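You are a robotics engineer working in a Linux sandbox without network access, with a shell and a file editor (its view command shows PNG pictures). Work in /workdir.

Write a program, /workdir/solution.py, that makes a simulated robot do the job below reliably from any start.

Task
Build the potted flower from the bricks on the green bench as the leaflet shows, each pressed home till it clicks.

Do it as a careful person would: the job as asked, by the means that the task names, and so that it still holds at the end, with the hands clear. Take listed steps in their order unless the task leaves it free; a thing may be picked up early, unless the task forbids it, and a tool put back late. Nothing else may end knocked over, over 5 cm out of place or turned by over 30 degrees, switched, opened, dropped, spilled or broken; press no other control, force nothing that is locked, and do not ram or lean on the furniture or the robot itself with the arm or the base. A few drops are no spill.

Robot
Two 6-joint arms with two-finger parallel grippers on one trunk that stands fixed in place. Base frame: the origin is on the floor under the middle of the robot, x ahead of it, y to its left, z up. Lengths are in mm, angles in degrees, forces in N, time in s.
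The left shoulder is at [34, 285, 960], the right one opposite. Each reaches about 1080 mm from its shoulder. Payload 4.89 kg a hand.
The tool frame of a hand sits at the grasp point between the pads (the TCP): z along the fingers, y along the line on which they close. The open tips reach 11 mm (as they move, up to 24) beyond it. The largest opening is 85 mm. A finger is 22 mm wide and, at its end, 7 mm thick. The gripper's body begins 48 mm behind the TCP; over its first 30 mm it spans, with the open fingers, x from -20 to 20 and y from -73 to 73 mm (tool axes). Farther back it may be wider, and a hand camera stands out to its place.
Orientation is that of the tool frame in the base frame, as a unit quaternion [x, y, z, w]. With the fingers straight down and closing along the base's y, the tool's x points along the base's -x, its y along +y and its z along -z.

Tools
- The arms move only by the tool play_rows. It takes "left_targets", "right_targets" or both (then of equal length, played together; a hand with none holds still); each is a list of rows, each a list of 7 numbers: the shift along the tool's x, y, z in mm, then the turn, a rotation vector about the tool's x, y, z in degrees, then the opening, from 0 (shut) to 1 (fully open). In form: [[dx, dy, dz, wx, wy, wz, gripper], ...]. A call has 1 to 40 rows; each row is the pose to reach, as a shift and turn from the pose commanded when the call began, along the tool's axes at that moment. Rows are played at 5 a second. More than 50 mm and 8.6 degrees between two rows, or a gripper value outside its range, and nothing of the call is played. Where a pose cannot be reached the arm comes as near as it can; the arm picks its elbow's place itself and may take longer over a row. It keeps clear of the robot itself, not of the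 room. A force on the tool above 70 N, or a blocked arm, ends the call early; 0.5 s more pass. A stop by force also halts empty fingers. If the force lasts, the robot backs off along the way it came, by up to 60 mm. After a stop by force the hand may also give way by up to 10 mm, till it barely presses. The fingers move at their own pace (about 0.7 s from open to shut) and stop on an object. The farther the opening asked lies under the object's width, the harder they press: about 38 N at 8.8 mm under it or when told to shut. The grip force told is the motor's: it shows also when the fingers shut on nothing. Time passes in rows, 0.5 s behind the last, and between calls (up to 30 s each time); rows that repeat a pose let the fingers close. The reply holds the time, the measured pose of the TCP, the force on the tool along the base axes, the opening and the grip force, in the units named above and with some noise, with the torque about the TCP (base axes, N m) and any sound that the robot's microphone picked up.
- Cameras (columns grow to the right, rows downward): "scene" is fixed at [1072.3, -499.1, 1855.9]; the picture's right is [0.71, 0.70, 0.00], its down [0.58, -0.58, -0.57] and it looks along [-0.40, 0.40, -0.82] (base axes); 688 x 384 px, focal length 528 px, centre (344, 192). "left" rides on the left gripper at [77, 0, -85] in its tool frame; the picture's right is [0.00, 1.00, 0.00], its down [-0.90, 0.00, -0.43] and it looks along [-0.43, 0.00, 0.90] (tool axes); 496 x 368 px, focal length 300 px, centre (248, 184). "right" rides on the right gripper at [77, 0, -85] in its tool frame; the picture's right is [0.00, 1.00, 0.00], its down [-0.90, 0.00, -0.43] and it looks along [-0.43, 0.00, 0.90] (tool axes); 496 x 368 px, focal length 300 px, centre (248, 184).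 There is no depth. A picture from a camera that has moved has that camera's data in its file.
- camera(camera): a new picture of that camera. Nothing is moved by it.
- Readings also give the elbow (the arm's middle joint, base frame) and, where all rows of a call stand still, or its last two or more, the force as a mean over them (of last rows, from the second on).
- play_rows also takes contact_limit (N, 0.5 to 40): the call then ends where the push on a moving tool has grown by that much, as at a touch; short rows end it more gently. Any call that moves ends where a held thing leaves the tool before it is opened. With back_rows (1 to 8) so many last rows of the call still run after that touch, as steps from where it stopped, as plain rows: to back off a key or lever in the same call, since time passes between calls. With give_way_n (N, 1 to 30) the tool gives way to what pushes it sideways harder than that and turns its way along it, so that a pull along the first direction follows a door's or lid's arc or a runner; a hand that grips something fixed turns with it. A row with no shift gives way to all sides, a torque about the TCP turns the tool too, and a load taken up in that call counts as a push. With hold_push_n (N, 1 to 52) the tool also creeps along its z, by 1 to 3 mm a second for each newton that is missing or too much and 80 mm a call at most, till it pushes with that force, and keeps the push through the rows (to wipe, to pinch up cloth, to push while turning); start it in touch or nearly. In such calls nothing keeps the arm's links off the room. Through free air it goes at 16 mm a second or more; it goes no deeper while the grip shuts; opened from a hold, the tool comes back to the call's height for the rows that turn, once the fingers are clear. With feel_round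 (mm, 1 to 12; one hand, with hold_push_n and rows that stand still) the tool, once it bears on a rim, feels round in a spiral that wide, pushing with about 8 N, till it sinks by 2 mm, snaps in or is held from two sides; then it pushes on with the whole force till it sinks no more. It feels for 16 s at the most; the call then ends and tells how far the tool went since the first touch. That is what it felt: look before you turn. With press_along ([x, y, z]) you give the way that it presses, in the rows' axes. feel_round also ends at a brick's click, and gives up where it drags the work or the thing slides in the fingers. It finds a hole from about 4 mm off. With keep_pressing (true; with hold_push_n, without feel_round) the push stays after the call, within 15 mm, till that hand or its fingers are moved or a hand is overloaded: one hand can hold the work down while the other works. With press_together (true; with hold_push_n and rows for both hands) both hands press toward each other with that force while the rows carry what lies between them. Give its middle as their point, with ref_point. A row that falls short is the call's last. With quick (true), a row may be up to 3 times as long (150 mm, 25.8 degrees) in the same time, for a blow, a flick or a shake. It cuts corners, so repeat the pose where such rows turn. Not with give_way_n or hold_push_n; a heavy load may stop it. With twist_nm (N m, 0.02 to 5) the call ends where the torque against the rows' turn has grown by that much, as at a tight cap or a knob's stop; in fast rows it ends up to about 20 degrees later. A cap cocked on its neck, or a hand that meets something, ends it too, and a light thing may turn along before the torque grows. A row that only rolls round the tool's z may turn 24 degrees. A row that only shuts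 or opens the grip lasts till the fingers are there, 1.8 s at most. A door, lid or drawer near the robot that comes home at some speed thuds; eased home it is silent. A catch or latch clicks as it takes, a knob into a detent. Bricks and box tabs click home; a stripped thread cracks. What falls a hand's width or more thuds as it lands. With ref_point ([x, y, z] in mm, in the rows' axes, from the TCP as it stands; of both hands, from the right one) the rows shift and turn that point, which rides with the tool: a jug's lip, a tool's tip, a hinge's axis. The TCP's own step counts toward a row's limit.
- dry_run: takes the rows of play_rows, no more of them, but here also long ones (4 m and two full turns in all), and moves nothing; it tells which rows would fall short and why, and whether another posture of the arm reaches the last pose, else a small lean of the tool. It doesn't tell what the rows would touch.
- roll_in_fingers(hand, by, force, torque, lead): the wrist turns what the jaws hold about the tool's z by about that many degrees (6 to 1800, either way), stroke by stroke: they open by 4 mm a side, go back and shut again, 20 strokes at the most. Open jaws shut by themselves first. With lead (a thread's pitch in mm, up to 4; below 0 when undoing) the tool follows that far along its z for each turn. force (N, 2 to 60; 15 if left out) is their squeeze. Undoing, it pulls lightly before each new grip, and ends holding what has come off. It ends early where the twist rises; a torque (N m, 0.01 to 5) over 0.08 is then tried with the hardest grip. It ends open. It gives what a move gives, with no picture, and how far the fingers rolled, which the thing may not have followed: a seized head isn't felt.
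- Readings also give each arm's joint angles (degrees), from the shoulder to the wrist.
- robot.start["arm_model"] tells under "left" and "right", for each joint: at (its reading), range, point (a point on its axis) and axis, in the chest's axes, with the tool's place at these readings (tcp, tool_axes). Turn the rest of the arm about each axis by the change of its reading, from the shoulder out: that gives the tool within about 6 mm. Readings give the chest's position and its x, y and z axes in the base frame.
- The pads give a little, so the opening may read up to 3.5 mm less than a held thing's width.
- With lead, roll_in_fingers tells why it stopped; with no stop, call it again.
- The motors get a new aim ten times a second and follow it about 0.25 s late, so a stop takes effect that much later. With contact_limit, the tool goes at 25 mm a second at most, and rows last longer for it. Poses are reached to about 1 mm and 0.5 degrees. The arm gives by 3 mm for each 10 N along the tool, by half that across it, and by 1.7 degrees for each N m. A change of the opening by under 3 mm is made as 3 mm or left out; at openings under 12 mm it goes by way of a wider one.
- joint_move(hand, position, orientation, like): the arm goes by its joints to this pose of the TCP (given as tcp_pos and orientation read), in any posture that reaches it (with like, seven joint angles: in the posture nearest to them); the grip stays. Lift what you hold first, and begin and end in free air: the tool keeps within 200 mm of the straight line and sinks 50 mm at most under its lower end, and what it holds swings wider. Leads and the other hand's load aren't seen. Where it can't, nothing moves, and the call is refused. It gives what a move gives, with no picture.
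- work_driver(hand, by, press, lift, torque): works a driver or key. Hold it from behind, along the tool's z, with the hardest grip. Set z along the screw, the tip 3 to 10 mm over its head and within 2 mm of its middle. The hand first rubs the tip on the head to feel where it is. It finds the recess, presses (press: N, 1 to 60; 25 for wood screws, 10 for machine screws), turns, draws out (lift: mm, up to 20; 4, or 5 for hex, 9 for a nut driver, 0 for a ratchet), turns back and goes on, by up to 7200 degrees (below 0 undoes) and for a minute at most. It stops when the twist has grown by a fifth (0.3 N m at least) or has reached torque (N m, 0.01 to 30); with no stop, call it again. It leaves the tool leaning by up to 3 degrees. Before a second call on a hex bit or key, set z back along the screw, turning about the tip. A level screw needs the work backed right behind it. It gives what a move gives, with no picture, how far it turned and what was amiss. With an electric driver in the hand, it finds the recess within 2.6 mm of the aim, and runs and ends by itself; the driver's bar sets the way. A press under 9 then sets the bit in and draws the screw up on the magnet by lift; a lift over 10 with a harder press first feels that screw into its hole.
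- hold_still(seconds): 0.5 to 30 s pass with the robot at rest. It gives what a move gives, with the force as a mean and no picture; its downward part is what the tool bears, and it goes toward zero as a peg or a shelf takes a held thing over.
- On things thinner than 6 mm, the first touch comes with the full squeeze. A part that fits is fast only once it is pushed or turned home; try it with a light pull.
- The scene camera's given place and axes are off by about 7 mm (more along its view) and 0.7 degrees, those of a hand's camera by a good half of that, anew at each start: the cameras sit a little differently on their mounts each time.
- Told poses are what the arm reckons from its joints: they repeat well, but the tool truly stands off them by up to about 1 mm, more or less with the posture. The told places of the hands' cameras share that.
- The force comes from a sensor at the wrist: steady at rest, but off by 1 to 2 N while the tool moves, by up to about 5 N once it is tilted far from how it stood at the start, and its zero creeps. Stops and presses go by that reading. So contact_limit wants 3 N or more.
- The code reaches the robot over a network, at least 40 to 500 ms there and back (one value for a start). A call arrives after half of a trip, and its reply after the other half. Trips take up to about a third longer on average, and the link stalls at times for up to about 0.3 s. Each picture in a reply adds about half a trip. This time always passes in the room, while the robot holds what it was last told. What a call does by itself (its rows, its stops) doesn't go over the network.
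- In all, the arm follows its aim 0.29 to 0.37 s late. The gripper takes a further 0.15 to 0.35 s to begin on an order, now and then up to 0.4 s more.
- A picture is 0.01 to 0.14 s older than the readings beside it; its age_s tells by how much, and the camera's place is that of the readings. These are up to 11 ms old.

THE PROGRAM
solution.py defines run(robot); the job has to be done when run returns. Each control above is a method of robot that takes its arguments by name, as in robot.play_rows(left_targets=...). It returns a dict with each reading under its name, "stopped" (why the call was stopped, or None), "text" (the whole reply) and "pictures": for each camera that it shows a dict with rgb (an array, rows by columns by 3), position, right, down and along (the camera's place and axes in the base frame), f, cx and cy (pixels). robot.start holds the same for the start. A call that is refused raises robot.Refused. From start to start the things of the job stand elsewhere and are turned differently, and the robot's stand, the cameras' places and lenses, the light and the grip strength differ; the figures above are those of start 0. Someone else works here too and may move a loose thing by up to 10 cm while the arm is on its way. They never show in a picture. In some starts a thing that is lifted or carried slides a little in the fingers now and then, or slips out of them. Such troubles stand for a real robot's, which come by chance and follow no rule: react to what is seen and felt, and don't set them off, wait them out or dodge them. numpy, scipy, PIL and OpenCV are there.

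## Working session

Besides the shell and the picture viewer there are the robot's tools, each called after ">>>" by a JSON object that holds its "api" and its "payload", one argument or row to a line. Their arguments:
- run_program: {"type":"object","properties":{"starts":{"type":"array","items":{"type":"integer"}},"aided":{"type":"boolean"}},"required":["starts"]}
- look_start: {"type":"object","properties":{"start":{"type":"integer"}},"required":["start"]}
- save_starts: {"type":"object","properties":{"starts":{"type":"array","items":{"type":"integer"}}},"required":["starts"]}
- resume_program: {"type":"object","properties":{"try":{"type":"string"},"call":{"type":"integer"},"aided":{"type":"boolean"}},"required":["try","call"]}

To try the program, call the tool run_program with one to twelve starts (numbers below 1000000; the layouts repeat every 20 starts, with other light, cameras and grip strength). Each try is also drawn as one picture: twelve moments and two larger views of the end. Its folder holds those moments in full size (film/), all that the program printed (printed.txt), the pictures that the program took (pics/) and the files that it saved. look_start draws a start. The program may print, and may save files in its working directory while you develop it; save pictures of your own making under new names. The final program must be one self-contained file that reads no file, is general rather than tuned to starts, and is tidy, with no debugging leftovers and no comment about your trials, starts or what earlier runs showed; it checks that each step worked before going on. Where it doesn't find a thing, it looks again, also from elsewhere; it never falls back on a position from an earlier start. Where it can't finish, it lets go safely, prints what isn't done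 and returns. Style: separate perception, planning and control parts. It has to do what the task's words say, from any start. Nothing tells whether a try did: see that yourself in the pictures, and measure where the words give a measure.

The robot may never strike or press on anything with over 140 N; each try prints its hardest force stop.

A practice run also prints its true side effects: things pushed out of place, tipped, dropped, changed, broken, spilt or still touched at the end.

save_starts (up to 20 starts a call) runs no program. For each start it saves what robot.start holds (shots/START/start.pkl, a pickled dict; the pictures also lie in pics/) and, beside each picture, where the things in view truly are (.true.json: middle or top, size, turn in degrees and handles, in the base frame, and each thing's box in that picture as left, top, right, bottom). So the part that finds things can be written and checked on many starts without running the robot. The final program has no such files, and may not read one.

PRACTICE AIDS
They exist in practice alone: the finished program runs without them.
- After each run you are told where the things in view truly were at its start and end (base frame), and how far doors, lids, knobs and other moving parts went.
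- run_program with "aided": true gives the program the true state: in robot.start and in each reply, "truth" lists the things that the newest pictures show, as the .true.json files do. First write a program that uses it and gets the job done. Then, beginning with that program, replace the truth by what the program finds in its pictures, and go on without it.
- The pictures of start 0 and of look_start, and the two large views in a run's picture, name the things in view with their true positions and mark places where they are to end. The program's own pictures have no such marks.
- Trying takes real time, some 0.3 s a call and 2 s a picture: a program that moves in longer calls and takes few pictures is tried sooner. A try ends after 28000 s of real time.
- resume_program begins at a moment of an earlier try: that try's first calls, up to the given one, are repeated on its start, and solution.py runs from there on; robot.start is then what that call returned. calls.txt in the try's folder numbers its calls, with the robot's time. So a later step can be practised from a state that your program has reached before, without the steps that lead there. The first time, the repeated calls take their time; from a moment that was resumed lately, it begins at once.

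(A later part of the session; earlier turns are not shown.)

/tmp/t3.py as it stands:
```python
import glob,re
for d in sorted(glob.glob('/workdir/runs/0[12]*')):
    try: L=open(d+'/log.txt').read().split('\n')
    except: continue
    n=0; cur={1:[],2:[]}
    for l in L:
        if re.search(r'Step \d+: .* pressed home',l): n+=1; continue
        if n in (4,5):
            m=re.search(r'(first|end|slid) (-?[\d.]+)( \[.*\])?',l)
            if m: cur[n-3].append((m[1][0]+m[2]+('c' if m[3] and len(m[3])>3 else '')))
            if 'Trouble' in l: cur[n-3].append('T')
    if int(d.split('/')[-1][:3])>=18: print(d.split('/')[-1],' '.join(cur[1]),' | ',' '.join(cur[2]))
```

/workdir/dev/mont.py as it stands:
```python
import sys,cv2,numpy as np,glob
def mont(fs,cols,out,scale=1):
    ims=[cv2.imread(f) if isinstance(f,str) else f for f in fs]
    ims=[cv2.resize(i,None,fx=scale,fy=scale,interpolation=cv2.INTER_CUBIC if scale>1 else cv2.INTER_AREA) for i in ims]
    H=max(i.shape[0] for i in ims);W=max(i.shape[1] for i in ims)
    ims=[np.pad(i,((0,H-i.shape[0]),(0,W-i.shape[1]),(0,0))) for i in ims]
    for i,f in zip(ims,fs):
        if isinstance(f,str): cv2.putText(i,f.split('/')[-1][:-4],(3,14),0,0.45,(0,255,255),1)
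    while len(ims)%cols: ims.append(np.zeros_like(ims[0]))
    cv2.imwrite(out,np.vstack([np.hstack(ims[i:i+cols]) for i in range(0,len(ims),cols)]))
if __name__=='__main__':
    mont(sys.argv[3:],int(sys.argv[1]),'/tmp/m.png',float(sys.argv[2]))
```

```bash
cd /workdir; cat src/c_plan.py | sed -n 1,330p
```

```text
# ======================================================================================================
# Planning
# ======================================================================================================

ROW_SHIFT, ROW_TURN = 40.0, 7.5
ROLL_LIMIT, ROLL_SPARE = 173.0, 6.0
AMPLE_GAP, TRAVEL_MARGIN, ARM_MARGIN = 30.0, 8.0, 4.0
HAND_OVER_BENCH, LINKS_OVER_BENCH = 3.0, 45.0
TIP_CLEARANCE, OPENING_SPARE = 0.8, 12.0
LOOK_HEIGHT, LIFT, LOW_CLIMB, ABOVE_LEAFLET = 55.0, 30.0, 55.0, 340.0
BUILDER, EASY_REACH, STRAIGHT_AHEAD = "right", (420.0, 880.0), np.array([550.0, 0.0])
TILT_RANGE, EASY_TRANSFER = (-52.0, 80.0), 6.0
TRANSFER_TILTS = (0, 15, 25, 35, 45, 55, 70, -15, -30, -45, -51)
LANDING_RANKS = [round(1.3 * index + 0.02 * index ** 3) for index in range(40)]
ROUTE_RISES = (0, 15, 30, 50, 75, 105, 140, 180, 230, 290, 350)
PARKING = {"right": tool_pose((280, -560, 1250), -30), "left": tool_pose((317, 727, 1320), 70)}

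Arm = namedtuple("Arm", "reached azimuth centres radii")


def arm_azimuth(side, wrists):
    """The heading of the arm's plane with the wrist at these places."""
    way = wrists - ARM_FOOT[side]
    spread = np.maximum(np.hypot(way[:, 0], way[:, 1]), WRIST_ASIDE + 1)
    return heading(way) - ARM_INWARD[side] * np.degrees(np.arcsin(WRIST_ASIDE / spread))


def arm_links(side, tools, roll_spare=ROLL_SPARE):
    """For a stack of tool poses: whether the arm reaches them, its heading, and balls that cover its links."""
    foot, approach = ARM_FOOT[side], tools[:, :3, 2]
    wrist = tools[:, :3, 3] - WRIST_TO_TCP * approach - foot
    azimuth = np.radians(arm_azimuth(side, wrist + foot))
    out = np.stack([np.cos(azimuth), np.sin(azimuth), 0 * azimuth], 1)
    across = np.stack([-np.sin(azimuth), np.cos(azimuth), 0 * azimuth], 1)
    ahead = np.cross(approach, across)
    ahead /= np.maximum(np.linalg.norm(ahead, axis=1, keepdims=True), 1e-6)
    aside = ARM_INWARD[side] * across
    knuckle = wrist - WRIST_AHEAD * ahead
    forearm_end = knuckle - WRIST_ASIDE * aside
    span = np.linalg.norm(forearm_end, axis=1)
    rise = np.arctan2(forearm_end[:, 2], np.sum(forearm_end * out, 1))
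    rise += np.arccos(np.clip((UPPER_ARM ** 2 + span ** 2 - FOREARM ** 2) / (2 * UPPER_ARM * span), -1, 1))
    elbow = UPPER_ARM * (out * np.cos(rise)[:, None] + np.outer(np.sin(rise), (0, 0, 1)))
    roll = np.degrees(np.arctan2(np.sum(tools[:, :3, 1] * ahead, 1), np.sum(tools[:, :3, 1] * across, 1)))
    reached = ((span < UPPER_ARM + FOREARM - 3) & (span > 150) & (np.abs(roll) < ROLL_LIMIT - roll_spare)
               & (np.abs(np.sum(approach * across, 1)) < 0.93))
    links = ((0.6 * elbow + 138 * aside, elbow + 138 * aside, 56, 4), (elbow, elbow + 160 * aside, 60, 4),
             (elbow, forearm_end, 46, 12), (forearm_end - 35 * aside, knuckle, 48, 6),
             (knuckle - 30 * ahead, wrist, 48, 5),
             (wrist - 25 * approach, wrist + (WRIST_TO_TCP - FLANGE_TO_TCP) * approach, FLANGE_RADIUS, 6))
    centres = [a[:, None] + (b - a)[:, None] * np.linspace(0, 1, count)[:, None] for a, b, _, count in links]
    radii = np.concatenate([np.full(count, float(radius)) for _, _, radius, count in links])
    return Arm(reached, np.degrees(azimuth), np.concatenate(centres, 1) + foot, radii)


def place_balls(tools, balls):
    return balls[:, :3] @ tools[:, :3, :3].transpose(0, 2, 1) + tools[:, None, :3, 3]


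def robot_balls(tools):
    """Balls that amply cover the arms and hands, given each side's tool pose."""
    balls, hand = [], np.vstack(hand_balls(FULL_OPENING))
    for side, tool in tools.items():
        arm = arm_links(side, tool[None])
        balls += [np.c_[arm.centres[0], arm.radii], np.c_[carry(tool, hand[:, :3]), hand[:, 3]]]
    return np.vstack(balls) + (0, 0, 0, 15)


def glide(side, start, goal, shift=ROW_SHIFT, turn=ROW_TURN):
    """Poses on the straight way from start to goal, one for each row, turning the way the wrist allows."""
    ends = np.stack([start, goal])
    azimuths = arm_azimuth(side, ends[:, :3, 3] - WRIST_TO_TCP * ends[:, :3, 2])
    angles = np.array([yaw_and_tilt(start), yaw_and_tilt(goal)])
    angles[:, 0] = azimuths + wrap(angles[:, 0] - azimuths)
    way, swing = goal[:3, 3] - start[:3, 3], angles[1] - angles[0]
    count = max(1, int(np.ceil(max(np.linalg.norm(way) / shift, np.linalg.norm(swing) / turn))))
    while True:
        shares = np.concatenate([[0], (np.arange(count) + 0.5) / count if count > 1 else [], [1]])
        places = start[:3, 3] + np.outer(shares, way)
        sway = arm_azimuth(side, places)
        sway -= sway[0] + shares * (sway[-1] - sway[0])
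        yaws, tilts = angles[0, 0] + shares * swing[0] + sway, angles[0, 1] + shares * swing[1]
        if np.hypot(np.diff(yaws), np.diff(tilts)).max() <= turn + 0.3:
            return [*tool_pose(places, yaws, tilts)[1:-1], goal]
        count += 1


def overhead(side, tool, height):
    """Poses at that height over the tool: straight above, drawn toward the arm's foot, turned or swung outward."""
    if tool[2, 3] > height - 1:
        return [tool]
    above, (yaw, tilt) = np.append(tool[:2, 3], height), yaw_and_tilt(tool)
    inward = (ARM_FOOT[side] - above) * (1, 1, 0)
    outward = ARM_INWARD[side] * np.cross((0, 0, 1), inward)
    return [tool_pose(above + pull * inward + swing * outward, yaw + turn, tilt) for pull, swing, turn
            in ((0, 0, 0), (0.1, 0, 0), (0.25, 0, 0), (0.05, 0, -25), (0.05, 0, 25), (0.05, 0.08, 0))]


def outward_at(side, tool):
    """The level direction from the arm's foot to the tool."""
    way = (tool[:3, 3] - ARM_FOOT[side]) * (1, 1, 0)
    return way / np.linalg.norm(way)


def swung_out(side, start, goal):
    """The pose half way between two, moved away from the arm's foot so that the way bends round it."""
    way = [start, *glide(side, start, goal)]
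    middle = way[len(way) // 2]
    return shifted(middle, outward_at(side, middle) * distance(start, goal) / 6)


class Room:
    """What an arm has to keep clear of: its stand, the bench, the leaflet, and all parts or the given ones."""

    def __init__(self, top, side=BUILDER, parts=None):
        self.side, self.bench = side, top.height
        self.boxes = stand_boxes(side) + top.fixtures + [part.box for part in (top.parts() if parts is None else parts)]

    def gaps(self, tools, opening, held=None, roll_spare=ROLL_SPARE):
        """Per tool pose: the gap left by the fingers and what they hold, and that of the rest of the arm."""
        tools = np.asarray(tools)
        arm = arm_links(self.side, tools, roll_spare)
        fingers, body = hand_balls(round(opening))
        if held is not None:
            fingers = np.vstack([fingers, part_balls(held)])
        centres = np.concatenate([arm.centres, place_balls(tools, body)], 1)
        radii = np.concatenate([arm.radii, body[:, 3]])
        floor = self.bench + np.repeat([LINKS_OVER_BENCH, HAND_OVER_BENCH], [len(arm.radii), len(body)])
        is_possible = arm.reached & (centres[..., 2] - radii > floor).all(1)
        finger_gap = box_gaps(place_balls(tools, fingers), fingers[:, 3], self.boxes, AMPLE_GAP)
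        return finger_gap, np.where(is_possible, box_gaps(centres, radii, self.boxes, AMPLE_GAP), -np.inf)

    def gap(self, tools, opening, held=None, roll_spare=ROLL_SPARE):
        return np.minimum(*self.gaps(tools, opening, held, roll_spare))

    def gap_from_above(self, tools, opening, held=None, roll_spare=ROLL_SPARE):
        """Per tool pose: the least gap on the last stretch of the way down to it."""
        stack = np.concatenate([shifted(np.asarray(tools), (0, 0, height)) for height in (0, 20, LOOK_HEIGHT)])
        fingers, arm = self.gaps(stack, opening, held, roll_spare)
        return np.minimum(fingers, arm - ARM_MARGIN).reshape(3, -1).min(0)

    def route(self, start, goal, opening, held=None):
        """The lowest clear way from start to goal as a list of row poses, or None."""
        ends, known = self.gap([start, goal], opening, held, 0), {}

        def is_clear(*stops):
            for first, second in pairwise(stops):
                leg = first.tobytes() + second.tobytes()
                if leg not in known:
                    known[leg] = self.gap(glide(self.side, first, second, 15.0), opening, held, 0).min()
                if first is not second and known[leg] < min(margin, max(ends.min(), -AMPLE_GAP) - 0.5):
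                    return False
            return True

        low, high = sorted([start[2, 3], goal[2, 3]])
        lowest = self.bench + ABOVE_LEAFLET if high > self.bench + 1.4 * ABOVE_LEAFLET else low
        for margin, rise in product((TRAVEL_MARGIN, 1.0) if ends[1] >= 0 else (), ROUTE_RISES):
            ups = islice((up for up in overhead(self.side, start, lowest + rise) if is_clear(start, up)), 2)
            downs = islice((down for down in overhead(self.side, goal, lowest + rise) if is_clear(down, goal)), 2)
            for up, down in product(ups, downs):
                for stops in ((up, down), (up, swung_out(self.side, up, down), down)):
                    if is_clear(*stops):
                        legs = [leg for leg in pairwise((start, *stops, goal)) if leg[0] is not leg[1]]
                        return [tool for leg in legs for tool in glide(self.side, *leg)]
        return None


def facing_yaw(side, spots):
    """The tool's yaw that has the camera on the near side and the wrist in the middle of its range."""
    return heading(np.asarray(spots) - ARM_FOOT[side])


def effort(start, tools):
    """A rough measure of how long the way to each pose takes."""
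    return np.linalg.norm(tools[:, :3, 3] - start[:3, 3], axis=1) / 2500 + (1 - tools[:, :3, 0] @ start[:3, 0]) / 8


def vantages(top, start, visited, lowest):
    """Poses of the builder's hand over the bench, best first by how much of interest its camera would newly see."""
    places = top.cells[::5, ::5][(grown(top.bare, 5) | cells_near(STRAIGHT_AHEAD, 280))[::5, ::5]]
    places = np.vstack([places + (0, 0, max(height, lowest)) for height in (190, 280)])
    tools = np.vstack([tool_pose(places, facing_yaw(BUILDER, places) + yaw) for yaw in (-90, -30, 30, 90, 160)])
    tools = tools[arm_links(BUILDER, tools).reached]
    for earlier in visited:
        far = np.linalg.norm(tools[:, :3, 3] - earlier[:3, 3], axis=1) > 120
        tools = tools[far | (tools[:, :3, 0] @ earlier[:3, 0] < 0.7)]
    interest = top.interest.ravel()
    chosen = np.argsort(-interest)[:1500]
    points = np.float32(top.cells.reshape(-1, 3)[chosen])
    gains = np.concatenate([well_seen(np.float32(batch @ USUAL_MOUNT), points) @ interest[chosen]
                            for batch in np.array_split(tools, 10)])
    return tools[np.argsort(-gains / (1 + effort(start, tools)))[:200]]


def close_ups(spot, start, eyes):
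    """Poses of the builder's hand that show a spot from near by, best first: from another side than the eyes."""
    sight = carry(USUAL_MOUNT, np.outer((190, 260, 340), (0, -0.17, 1)))
    yaws, tilts, depths = (grid.ravel() for grid in np.meshgrid(np.arange(0, 360, 20), (-25, 0, 20, 45), range(3)))
    tools = tool_pose((0, 0, 0), yaws, tilts)
    tools[:, :3, 3] = spot - np.einsum("nij,nj->ni", tools[:, :3, :3], sight[depths])
    lines = (tools @ USUAL_MOUNT)[:, :3, 3] - spot
    lines /= np.linalg.norm(lines, axis=1, keepdims=True)
    sameness = np.max([lines @ (eye - spot) / np.linalg.norm(eye - spot) for eye in eyes] + [0 * tilts + 0.55], 0)
    return tools[np.argsort(effort(start, tools) + 0.15 * depths + np.abs(tilts) / 300 + 2 * sameness)]


def calibration_poses(top):
    """Close views of the base plate that differ in turn, height, offset and tilt."""
    middle = top.base[:3, 3]
    for yaw, ahead, aside, height, tilt in ((-100, 40, 25, 100, 0), (-45, 0, 0, 65, 0), (-20, 75, -55, 160, 0),
                                            (0, 15, 0, 90, 20), (45, 20, 0, 70, 0), (90, 50, -20, 95, 0),
                                            (145, 10, 0, 75, 0)):
        frame = level_pose(*middle, facing_yaw(BUILDER, middle) + yaw)
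        yield tool_pose(carry(frame, (ahead, aside, height)), heading(frame[:3, 0]), tilt)


Style = namedtuple("Style", "tilt skew slide lift", defaults=(0, 0, 0, 0))
Grasp = namedtuple("Grasp", "side part style tool width breadth opening")


def grips(part, bench, style=Style()):
    """Tool poses that have the part between the fingers by two opposite walls, with its width and its breadth there.

    The tool may tilt about the closing line, stand askew to the walls, slide along them and hold them higher up.
    """
    corners = corners_of(part.box)
    floor = bench + TIP_CLEARANCE + FINGER_WIDTH / 2 * abs(np.sin(np.radians(style.tilt)))
    low, high = corners[:, 2].min(), corners[:, 2].max()
    tip_height = max(floor, (low + high) / 2 - 5.2, high - 28) + style.lift
    for line, width, length in zip(part.pose[:3, :2].T, part.kind.size[:2], part.kind.size[1::-1]):
        if abs(line[2]) < 0.5 and width < FULL_OPENING - 12 and abs(style.slide) < length / 2 - 10:
            for side in (line, -line):
                tool = tool_pose((0, 0, 0), heading(side) - 90 + style.skew, style.tilt)
                tip = part.middle + 3 * tool[:3, 2] + style.slide * np.cross(side, (0, 0, 1))
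                tool[:3, 3] = (*tip[:2], tip_height) - tip_reach(width) * tool[:3, 2]
                yield tool, width, np.ptp(corners @ tool[:3, 1])


def grasps(room, part, styles):
    """The grasps in these styles that the arm can make, each with the gap that it leaves."""
    spare = OPENING_SPARE if room.side == BUILDER else 2 * OPENING_SPARE
    found = [Grasp(room.side, part, style, tool, width, breadth, min(FULL_OPENING, 2 * np.ceil((breadth + spare) / 2)))
             for style in styles for tool, width, breadth in grips(part, room.bench, style)]
    options = []
    for opening in {grasp.opening for grasp in found}:
        group = [grasp for grasp in found if grasp.opening == opening and grasp.breadth < opening - 6]
        if group:
            options += zip(group, room.gap_from_above([grasp.tool for grasp in group], opening))
    return [(grasp, gap) for grasp, gap in options if gap > 0.5]


def regrasp(top, grasp):
    """The same grasp on the part as the newest picture shows it, or None if it is no longer about there."""
    for part in top.fresh:
        if part.kind == grasp.part.kind and part.pose[:3, 2] @ grasp.part.pose[:3, 2] > 0.95:
            room = Room(top, grasp.side, top.parts(part))
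            for tool, width, breadth in grips(part, top.height, grasp.style):
                if (width == grasp.width and distance(tool, grasp.tool) < 12 and turn_between(tool, grasp.tool) < 12
                        and room.gap_from_above([tool], grasp.opening, None, 0)[0] > -0.5):
                    return grasp._replace(part=part, tool=tool, breadth=breadth)
    return None


def as_held(grasp):
    """The part in the tool frame, once the closing fingers have turned it square to their pads."""
    part = moved([grasp.part], inverse(grasp.tool))[0]
    return squared(part, max((*part.pose[:3, :2].T, *-part.pose[:3, :2].T), key=itemgetter(1)), (0, 1, 0))


def discredit(grasp, failed):
    """A cost for being like one of the grasps that have failed."""
    return 4 * sum(distance(grasp.tool, tool) < 15 and turn_between(grasp.tool, tool) < 8 for tool in failed)


def seatings(top, number, held, width):
    """The turns of a held part in its slot at which the fingers and the arm stay clear, with tool pose and gap."""
    slot, room = SLOTS[number], Room(top, BUILDER, top.parts(built=number))
    turns = [level_pose(0, 0, 0, angle) for angle in range(0, 360, slot.kind.symmetry)]
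    tools = top.base @ slot.place @ np.array(turns) @ inverse(held.pose)
    fingers, _ = room.gaps(tools, width + 1)
    _, arm = room.gaps(np.vstack([tools, shifted(tools, (0, 0, LOOK_HEIGHT))]), width + OPENING_SPARE)
    return [(turn, tool, gap) for turn, tool, finger_gap, gap in zip(turns, tools, fingers, arm.reshape(2, -1).min(0))
            if finger_gap > -0.5 and gap > ARM_MARGIN]


def is_held_square(held):
    """Whether the part sits so in the fingers that a push along them goes straight through its middle."""
    return -held.pose[2, 2] > np.cos(np.radians(4)) and abs(held.middle[0]) < 6


def neighbour_clearance(top):
    """A small level shift away from a part of the same layer that is already in place."""
    slot, before = SLOTS[top.built], SLOTS[top.built - 1]
    away = top.base[:3, :3] @ slot.place[:3, 3] * (1, 1, 0)
    return 1.5 * away / np.linalg.norm(away) if before.step == slot.step else np.zeros(3)


def push_range(number):
    """The least and the most force for a slot's part; one that juts out and levers on the stem gets no least."""
    firm = min(30, 8 + 3 * len(studs_under(number)))
    return 0 if SLOTS[number].kind == SHORT_PETAL else firm, firm


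def lies_in_slot(top, part):
    """Whether a loose part sits over the studs of the next slot, so that it only has to be pressed."""
    slot = SLOTS[top.built]
    offset = inverse(top.base @ slot.place) @ part.pose
    return (part.kind == slot.kind and np.hypot(*offset[:2, 3]) < 2 and abs(offset[2, 3] - 2) < 4.5
            and offset[2, 2] > 0.99 and abs(wrap(heading(offset[:3, 0]), slot.kind.symmetry)) < 4)


def is_on_plant(top, part):
    """Whether a part lies on the plant or hangs close over it."""
    return is_over(part, top.plant, 30)


def prying_poses(top, side, tool, held, width):
    """Poses that lean a stuck part over its edge, in the direction in which the base plate gives most hold."""
    underside, options = corners_of(moved([held], tool)[0].box)[::2], []
    lean = np.degrees(np.arctan(50 / max(underside[:, 2].min() - top.height, 75)))
    for angle in range(0, 360, 20):
        way, axis = level_pose(0, 0, 0, angle)[:3, :2].T
        pivot = underside[(underside @ way).argmax()]
        tools = [pose(pivot, share * lean * axis) @ pose(-pivot) @ tool for share in np.linspace(0, 1, 25)]
        if Room(top, side).gaps(tools, width, None, 0)[1].min() > 0:
            options.append((((corners_of(top.plant[0].box) - pivot) @ way).max(), tools))
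    return max(options, key=itemgetter(0), default=(0, [tool]))[1]
```

```bash
cd /workdir; cat runs/033_start87513/log.txt | sed -n 1,90p; python3 dev/log.py 033_start87513 235 275
```

```text
25    bench [885. -45. 740.] [739.4]
28    bench [675. -90. 740.] [739.4 739.5]
32 Moving the orange 2x4 brick to where it is easier to take.
32    1.0 right (15, 0, 0, 0) [836.  86. 749.] [-0. -0.  1.] [524. -19. 763.] [-105.   15.]
45 Moving the red 2x4 brick to where it is easier to take.
45    1.7 right (25, 0, 0, 0) [940.  33. 749.] [-0. -0.  1.] [457.  57. 767.] [-160.   25.]
50    low grip 0.1 44.5
61 Moving the black 2x4 plate to where it is easier to take.
61    2.0 right (-30, 0, 0, 0) [1030. -165.  743.] [ 0. -0.  1.] [428. -68. 766.] [ 48. -30.]
66    low grip 0.2 43.5
77 Moving the red 2x4 brick to where it is easier to take.
77    10.4 right (-45, 24, 0, 0) [975. 121. 749.] [-0. -0.  1.] [388.   1. 765.] [ 83. -45.]
81    low grip 0.4 68.8
107    touch [ 0.4 -0.7  4.4]
110    touch [0.1 0.  4.2]
110    first 4.2
115    end 0.8 [0.7]
118    confirm True [0.91 0.83 1.   0.9 ] 0.8
118 Step 2: the orange 2x4 brick is pressed home.
132    touch [0.7 0.  3.2]
135    touch [ 0.1 -0.1  3.2]
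135    first 3.2
140    end -0.2 [-0.2]
143    confirm True [0.92 1.   1.   0.93] 0.9
143 Step 2: the orange 2x4 brick is pressed home.
156    touch [ 0.1 -0.4  3.2]
156    first 3.2
161    end -0.0 [-0.1]
164    confirm True [0.88 0.88 1.   0.92] 0.9
164 Step 3: the orange 2x4 brick is pressed home.
177    touch [0.1 0.3 3.2]
177    first 3.2
182    end -0.1 [-0.3]
185    confirm True [0.89 1.   1.   0.9 ] 0.6
185 Step 3: the orange 2x4 brick is pressed home.
190    low grip 0.5 76.5
202    touch [ 0.  -0.2  2.8]
202    first 2.8
207    end -0.1 []
212    end -0.3 []
215    stick [0.78 0.76 0.33]
217    stick [0.77 0.69 0.24]
217 Trouble: the black 2x4 plate has slid in the fingers.
222    stick [0.77 0.76 0.3 ]
224    stick [0.75 0.77 0.27]
235    low grip 0.3 75.5
247    touch [0.3 0.6 2.6]
247    first 2.6
252    end 0.6 []
257    end -0.6 []
260    stick [0.77 0.71 0.29]
262    stick [0.76 0.71 0.22]
262 Trouble: the black 2x4 plate has slid in the fingers.
267    stick [0.76 0.77 0.33]
269    stick [0.76 0.81 0.28]
280    low grip 0.3 76.8
292    touch [-0.1  0.2  2.6]
292    first 2.6
297    end 0.4 []
302    end 0.0 []
305    stick [0.78 0.78 0.33]
307    stick [0.78 0.75 0.22]
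307 Trouble: the black 2x4 plate has slid in the fingers.
312    stick [0.75 0.78 0.29]
314    stick [0.8  0.81 0.3 ]
326    low grip 0.5 71.5
337    touch [-0.1  0.   3.7]
337    first 3.7
342    end -1.4 [0.5]
345    confirm True [0.77 1.   1.   0.78] -0.8
345 Step 4: the black 2x4 plate is pressed home.
349    low grip 0.4 75.5
359    aside [-0.5  1.3  2.7] [-0.3  1.5  0. ]
361    touch [ 0.3 -0.1  2.8]
361    first 2.8
366    end 0.2 []
371    end -0.3 []
374    stick [0.78 0.82 0.32]
376    stick [0.83 0.81 0.28]
376 Trouble: the black 2x4 plate has slid in the fingers.
381    stick [0.82 0.77 0.31]
383    stick [0.78 0.79 0.33]
395    low grip 0.3 76.8
405    aside [-0.5  1.7  4.3] [-0.3  1.5  0. ]
408    touch [0.5 0.3 3.5]
411    touch [0.6 0.2 3.4]
414    touch [0.8 0.  3.5]
417    touch [ 0.6 -0.4  3.3]
417    first 3.3
422    end -1.3 [0.2]
235 t521 play r n3 g76  p[ 854.3 -180.9  758.5] (-267, 0) F[ 1.5 -0.1 -0.5] w75.5  
236 t522 play r n3 g76  p[ 855.3 -181.   758.3] (-267, 0) F[ 1.2  0.1 -0.6] w75.5  
237 t524 play r n3 g76  p[ 855.5 -180.   758.4] (-267, 0) F[ 1.   0.2 -0.4] w75.5  
238 t526 play r n3 g0  p[ 855.5 -179.9  758.5] (-267, 0) F[ 1.2  0.  -0.3] w63.7  
239 t528 play r n5 g0  p[ 855.7 -179.9  787.7] (-267, 0) F[ 1.3  0.1 -0.6] w63.7  
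240 t530 play r n7 g0  p[779.6 -64.5 833.2] (-257, 0) F[ 1.4 -0.1 -0.4] w63.7  
241 camera right
242 t533 play r n3 g0  p[779.5 -66.  834.2] (-257, 0) F[ 1.6  0.  -0.2] w63.7  
243 t536 play r n9 g0 {'contact_limit': 5.0} p[779.4 -65.8 811. ] (-257, 0) F[ 1.  -0.1 -0.2] w63.7  
244 t538 play r n3 g0  p[779.4 -65.8 811.1] (-257, 0) F[ 1.4 -0.2  0. ] w63.7  
245 t539 play r n3 g0  p[779.3 -65.9 810.2] (-257, 0) F[ 1.7  0.2 -0.3] w63.7  
246 t541 play r n4 g0 {'contact_limit': 4} p[779.7 -65.  807.5] (-257, 0) F[ 1.3 -0.3  0.5] w63.7  stopped in row 4 (right hand): the force on the tool changed by as muc
247 t543 play r n6 g0 {'hold_push_n': 8} p[779.7 -65.1 807.3] (-257, 0) F[0.  1.  9.2] w63.7  
248 t545 play r n6 g0 {'hold_push_n': 14} p[779.8 -65.2 807.3] (-257, 0) F[-1.1  0.5 12.9] w63.7  
249 t547 play r n6 g0 {'hold_push_n': 21} p[779.9 -65.2 807.3] (-257, 0) F[-0.4 -0.7 20.1] w63.7  
250 t549 play r n6 g0 {'hold_push_n': 30} p[780.2 -65.  805.4] (-257, 0) F[-3.2 -1.5 29.1] w63.7  
251 t551 play r n6 g0 {'hold_push_n': 1} p[779.7 -65.5 805.5] (-257, 0) F[1.2 0.2 0.4] w63.7  
252 t553 play r n6 g0 {'hold_push_n': 8} p[779.7 -65.4 805.3] (-257, 0) F[ 0.4 -1.6  8.7] w63.7  
253 t556 play r n6 g0 {'hold_push_n': 14} p[779.7 -65.4 805.3] (-257, 0) F[ 0.1  0.2 14.1] w63.7  
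254 t558 play r n6 g0 {'hold_push_n': 21} p[779.8 -65.4 805.3] (-257, 0) F[-1.8 -0.9 21.6] w63.7  
255 t560 play r n6 g0 {'hold_push_n': 30} p[780.  -65.6 804.7] (-257, 0) F[-3.8 -1.6 29.1] w63.7  
256 t562 play r n6 g0 {'hold_push_n': 1} p[779.3 -64.9 804.3] (-257, 0) F[ 1.8 -0.3  0.8] w63.7  
257 camera right
258 t564 play r n3 g0  p[778.9 -65.9 810.6] (-257, 0) F[ 1.2  0.2 -1. ] w63.7  
259 camera right
260 t566 play r n3 g0  p[778.9 -66.  823.5] (-257, 0) F[ 1.8 -0.1 -0.8] w63.7  
261 camera right
262 t568 hold r n1 g0 {'seconds': 1.0} p[778.9 -66.  823.4] (-257, 0) F[ 1.7 -0.2 -0.7] w63.7  
263 camera right
264 camera right
265 t571 play r n3 g0  p[779.  -65.8 830.8] (-257, 0) F[ 1.5  0.1 -1.1] w63.7  
266 camera right
267 t573 play r n3 g0  p[778.7 -66.  843. ] (-257, 0) F[ 1.7 -0.1 -0.7] w63.7  
268 camera right
269 t576 play r n5 g0  p[778.7 -65.7 873.6] (-257, 0) F[ 1.9  0.7 -0.8] w63.7  
270 t578 play r n8 g0  p[ 855.4 -180.7  787.1] (-266, 1) F[ 1.1  0.5 -0.5] w63.7  
271 camera right
272 t584 play r n14 g0 {'contact_limit': 5.0} p[ 855.2 -180.3  758.4] (-266, 1) F[1.6 0.4 0.1] w63.7  stopped in row 14 (right hand): the force on the tool changed by as mu
273 t585 play r n3 g76  p[ 855.1 -180.3  758.4] (-266, 1) F[ 1.6  0.2 -0.3] w76.8  
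274 t588 play r n6 g76  p[ 855.  -180.3  812.6] (-266, 1) F[ 1.2  0.1 -0.6] w76.8  
```

```bash
cd /workdir; sed -i 's#runs/0\[12\]\*#runs/0[123]*#; s/>=18/>=23/' /tmp/t3.py; python3 /tmp/t3.py
```

```text
023_start40 f3.4 e-2.7c  |  f3.2 e-2.4c
023_start41 f2.9 s-7.2c  |  f2.9 s-6.3c
023_start42 f3.2 s-9.2  |  f3.1 s-12.1
023_start43 f3.1 e-1.9c  |  f3.0 e-2.4c
023_start45 f3.8 e1.6 e1.8 T f2.8 e-1.8c  |  f3.1 e-1.5c
023_start47 f4.0 e-1.2c  |  f4.0 e-1.1c
023_start49 f3.4 e-0.7c  |  f3.1 e-0.3c
023_start53 f3.1 s-12.4  |  f3.2 s-14.7
023_start56 f2.8 e-4.3c  |  f3.1 e-3.7c
023_start59 f2.8 s-12.6  |  f3.0 s-11.6
024_start44 f2.7 e-1.9c  |  f4.5 e-1.5c
024_start46 f3.1 e-0.9c  |  f3.0 e-0.9c
024_start48 f3.5 e-4.4 e-4.6 T f2.8 e-2.9c  |  f3.0 e-3.7c
024_start50 f3.5 e-2.3c  |  f2.9 e-2.1c
024_start51 f2.5 e-2.8c  |  f2.9 e-1.1c
024_start52 f4.9 e3.2 e2.0 f2.9 e-0.1c  |  f3.0 e-1.7c
024_start54 f2.9 e-2.8c  |  f3.0 e-2.7c
024_start55 f3.0 s-7.8  |  f3.6 s-8.8c
024_start57 f3.0 s-8.7c  |  f3.0 s-10.3c
024_start58 f2.3 e-4.0c  |  f2.9 e-2.7c
025_start60 T  |  f2.5 s-5.8c
025_start61 f3.3 s-12.2  |  f2.7 s-11.0
025_start62 f3.3 e-2.4c  |  f2.9 e-2.5c
025_start63 f3.1 s-6.4c  |  f3.5 s-7.5c
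025_start64 f3.9 s-8.8c  |  f3.5 s-7.7c
025_start65 f2.3 e-1.8c  |  f2.5 e-1.9c
025_start66 f2.9 e-3.4c  |  f3.1 e-4.0c
025_start67 f3.1 s-9.9  |  f2.6 s-11.6
025_start68 f2.6 e-3.4c  |  f2.7 e-2.2c
025_start69 f4.4 e-2.1c  |  f2.7 e-1.7c
025_start70 f2.8 s-10.5c  |  f2.9 s-8.1c
025_start73 T f4.7 e-2.9c  |  f3.0 e-3.8c
026_start1011 f3.0 e-2.7c  |  f3.2 e-1.9c
026_start10401 f2.8 e-2.8c  |  f3.1 e-2.0c
026_start11502 f2.5 e-0.8c  |  f3.0 e-0.6c
026_start12603 f3.1 e-1.8c  |  f3.1 e-1.2c
026_start2412 f3.9 e-4.5c  |  f2.2 e-3.3c
026_start3714 f3.4 e-1.4c  |  f3.1 e-1.7c
026_start4815 f3.0 e-0.3 s-4.3c  |  f3.4 s-5.0c
026_start5916 f3.7 e-1.9c  |  f4.2 e-0.1c
026_start6017 f1.8 e-4.4c  |  f5.2 e1.6 e0.8 T f5.0 e0.3 e-0.1 T f5.2 e1.3 e0.9 T f2.5 e-3.4c
026_start7118 T f3.0 e-4.1c  |  f4.2 e-3.9 e-4.1 T f2.4 s-5.6c
026_start8219 f2.8 s-7.4c  |  f2.7 s-11.5c
026_start9320 T T T T T T T T T T T T T T  |  
031_start20001 f3.8 e-2.4c  |  f3.1 e-2.9c
031_start20003 f3.9 e-1.4c  |  f3.5 e0.1c
031_start31009 f3.0 e-2.1c  |  f3.1 e-0.8c
031_start60007 f3.7 e-0.9c  |  f2.5 e-2.6c
031_start6017 f2.6 e-0.5 e-2.1 T T f2.7 e-3.7c  |  f2.3 e-3.3c
031_start70005 f3.6 e1.7 e1.3 T f2.2 e-2.2c  |  f2.8 e-1.6c
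031_start70011 f2.5 s-7.4c  |  f4.1 s-7.8c
031_start70013 f3.2 e-2.5c  |  f2.3 e-3.8c
031_start70017 T f3.6 s-9.0c  |  f3.0 s-9.0c
031_start70019 f2.3 e-1.9c  |  f3.0 e-0.4c
031_start9320 f3.0 e-3.7c  |  f3.5 e1.3 e0.5 T f2.2 e-3.9c
031_start9322 f2.7 e-1.0c  |  f3.2 e-2.1c
032_start20004 f2.8 e-1.7c  |  T f4.1 e-1.6c
032_start31008 f2.7 s-4.7c  |  f2.0 s-6.3c
032_start442014 f3.8 e-1.9c  |  f3.2 e-1.8c
032_start50002 f3.8 e-2.0 e-2.2 T f3.8 e-2.5c  |  f2.8 e-3.0c
032_start50010 f3.0 e-3.2c  |  f4.1 s-5.5
032_start50011 f3.3 e-3.0c  |  f3.9 e-2.8c
032_start50018 f3.0 e-1.3c  |  f2.6 e-2.7c
032_start60006 f3.1 e-0.5c  |  f3.7 e-0.4c
032_start60016 f2.2 e-3.9c  |  f2.7 e-3.5c
032_start70012 f2.9 e-1.9c  |  f3.4 e-3.3c
032_start70015 f2.7 s-6.4c  |  f2.7 s-8.3c
032_start9340 f3.2 s-7.9  |  f1.1 s-10.7c
033_start81001 f3.4 e-2.7c  |  f2.8 s-5.5c
033_start82303 f4.0 e3.4 e3.0 f2.5 e2.5 e2.3 f2.9 e2.8 e2.8 f2.2 e-1.1c  |  f2.9 e-1.0c
033_start83605 f3.2 e-1.7c  |  f2.9 e1.8 e1.7 T f3.4 e1.6 e1.3 T f3.3 e2.5 e-2.0c
033_start84907 f3.5 e-1.5c  |  f3.7 e-1.6c
033_start86209 f3.0 e-1.7c  |  f3.4 e-1.6c
033_start87513 f2.8 e-0.1 e-0.3 T f2.6 e0.6 e-0.6 T f2.6 e0.4 e0.0 T f3.7 e-1.4c  |  f2.8 e0.2 e-0.3 T f3.3 e-1.3c
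033_start88817 f3.7 s-14.7  |  f2.7 s-13.9
033_start90119 f2.9 e-5.6c  |  f2.8 e-4.3c
033_start91402 f3.0 e-2.0c  |  f2.6 e-3.5c
033_start92708 f2.0 e-2.8c  |  f1.7 e-1.0 e-4.5c
033_start94012 f3.1 s-7.9  |  f3.3 s-7.4c
033_start95316 f2.9 e-1.0c  |  f2.7 e1.5 e1.3 T f2.8 e-1.5c
```

```bash
cd /workdir; cat dev/show2.py; python3 dev/show2.py 3 1.0 033_start87513:241,257,259,261,263,286 ; python3 dev/log.py 033_start87513 322 346
```

```text
"""show2.py cols scale RUN:i,j,k RUN:i ... -> /tmp/m.png"""
import sys,cv2,numpy as np
sys.path.insert(0,'/workdir/dev')
from log import load
from mont import mont
ims=[]
for a in sys.argv[3:]:
    run,idx=a.split(':'); L=load(run)
    for i in map(int,idx.split(',')):
        while L['calls'][i][0]!='camera' or 'scene' in L['calls'][i][2]['pictures']: i+=1
        p=list(L['calls'][i][2]['pictures'].values())[0]; im=np.ascontiguousarray(np.uint8(p['rgb'])[...,::-1]); cv2.putText(im,f'{run[-2:]}:{i}',(3,18),0,0.7,(0,255,255),2); ims.append(im)
mont(ims,int(sys.argv[1]),'/tmp/m.png',float(sys.argv[2]))
322 camera right
323 t670 play r n5 g76  p[ 855.  -180.3  782.6] (-266, 0) F[ 1.5  0.7 -0.1] w76.5  
324 t672 play r n3 g76  p[ 855.1 -180.3  781.4] (-266, 0) F[ 1.9  0.7 -0.3] w76.5  
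325 t675 play r n13 g76 {'contact_limit': 5.0} p[ 855.7 -180.5  755.7] (-267, 0) F[0.5 0.3 1.9] w71.5  stopped in row 13 (right hand): the force on the tool changed by as mu
326 t677 play r n3 g76  p[ 855.5 -180.2  756.7] (-266, 0) F[ 2.   0.5 -0.7] w76.5  
327 t678 play r n3 g76  p[ 855.7 -180.5  758.6] (-266, 0) F[ 1.8  0.4 -0.8] w76.5  
328 t681 play r n3 g0  p[ 855.7 -180.4  758.7] (-266, 0) F[ 1.8  0.4 -0.5] w63.7  
329 t683 play r n5 g0  p[ 855.4 -180.3  788.3] (-266, 0) F[ 1.3  0.4 -1. ] w63.7  
330 t685 play r n7 g0  p[780.7 -65.2 832.9] (-257, 0) F[ 0.9  0.4 -0.9] w63.7  
331 camera right
332 t688 play r n3 g0  p[779.8 -64.9 833.2] (-257, 0) F[ 1.2  0.4 -1.1] w63.7  
333 t691 play r n10 g0 {'contact_limit': 5.0} p[780.2 -65.2 809.3] (-257, 0) F[ 1.5  0.5 -0.6] w63.7  
334 t692 play r n3 g0  p[781.4 -65.4 808.5] (-257, 0) F[ 1.6  0.3 -0.7] w63.7  
335 t694 play r n3 g0  p[780.4 -64.9 809.4] (-257, 0) F[ 1.8  0.2 -0.8] w63.7  
336 t695 play r n4 g0 {'contact_limit': 4} p[780.4 -65.  806.8] (-257, 0) F[1.3 0.7 0.2] w63.7  stopped in row 4 (right hand): the force on the tool changed by as muc
337 t698 play r n6 g0 {'hold_push_n': 8} p[780.4 -64.9 806.7] (-257, 0) F[ 1.5 -0.9  6.6] w63.7  
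338 t700 play r n6 g0 {'hold_push_n': 14} p[780.4 -64.9 806.5] (-257, 0) F[-0.2 -1.7 13.8] w63.7  
339 t702 play r n6 g0 {'hold_push_n': 21} p[780.6 -64.9 803.6] (-257, 0) F[-3.2 -3.1 21.1] w63.7 click 
340 t704 play r n6 g0 {'hold_push_n': 30} p[780.6 -64.8 801.6] (-257, 0) F[-3.8 -2.  30.6] w63.7  
341 t706 play r n6 g0 {'hold_push_n': 1} p[780.3 -64.4 801.7] (-257, 0) F[ 0.9 -0.2  2. ] w63.7  
342 t708 play r n3 g76  p[780.5 -64.3 800.5] (-257, 0) F[ 1.6  0.1 -0.6] w75.5  
343 t710 play r n6 g76  p[779.9 -65.1 857.7] (-257, 0) F[ 1.4 -0.1 -1. ] w75.5  
344 camera right
345 t716 play r n23 g76  p[434.6 -62.  814.1] (-42, 0) F[ 1.6  0.3 -1. ] w75.5  
```

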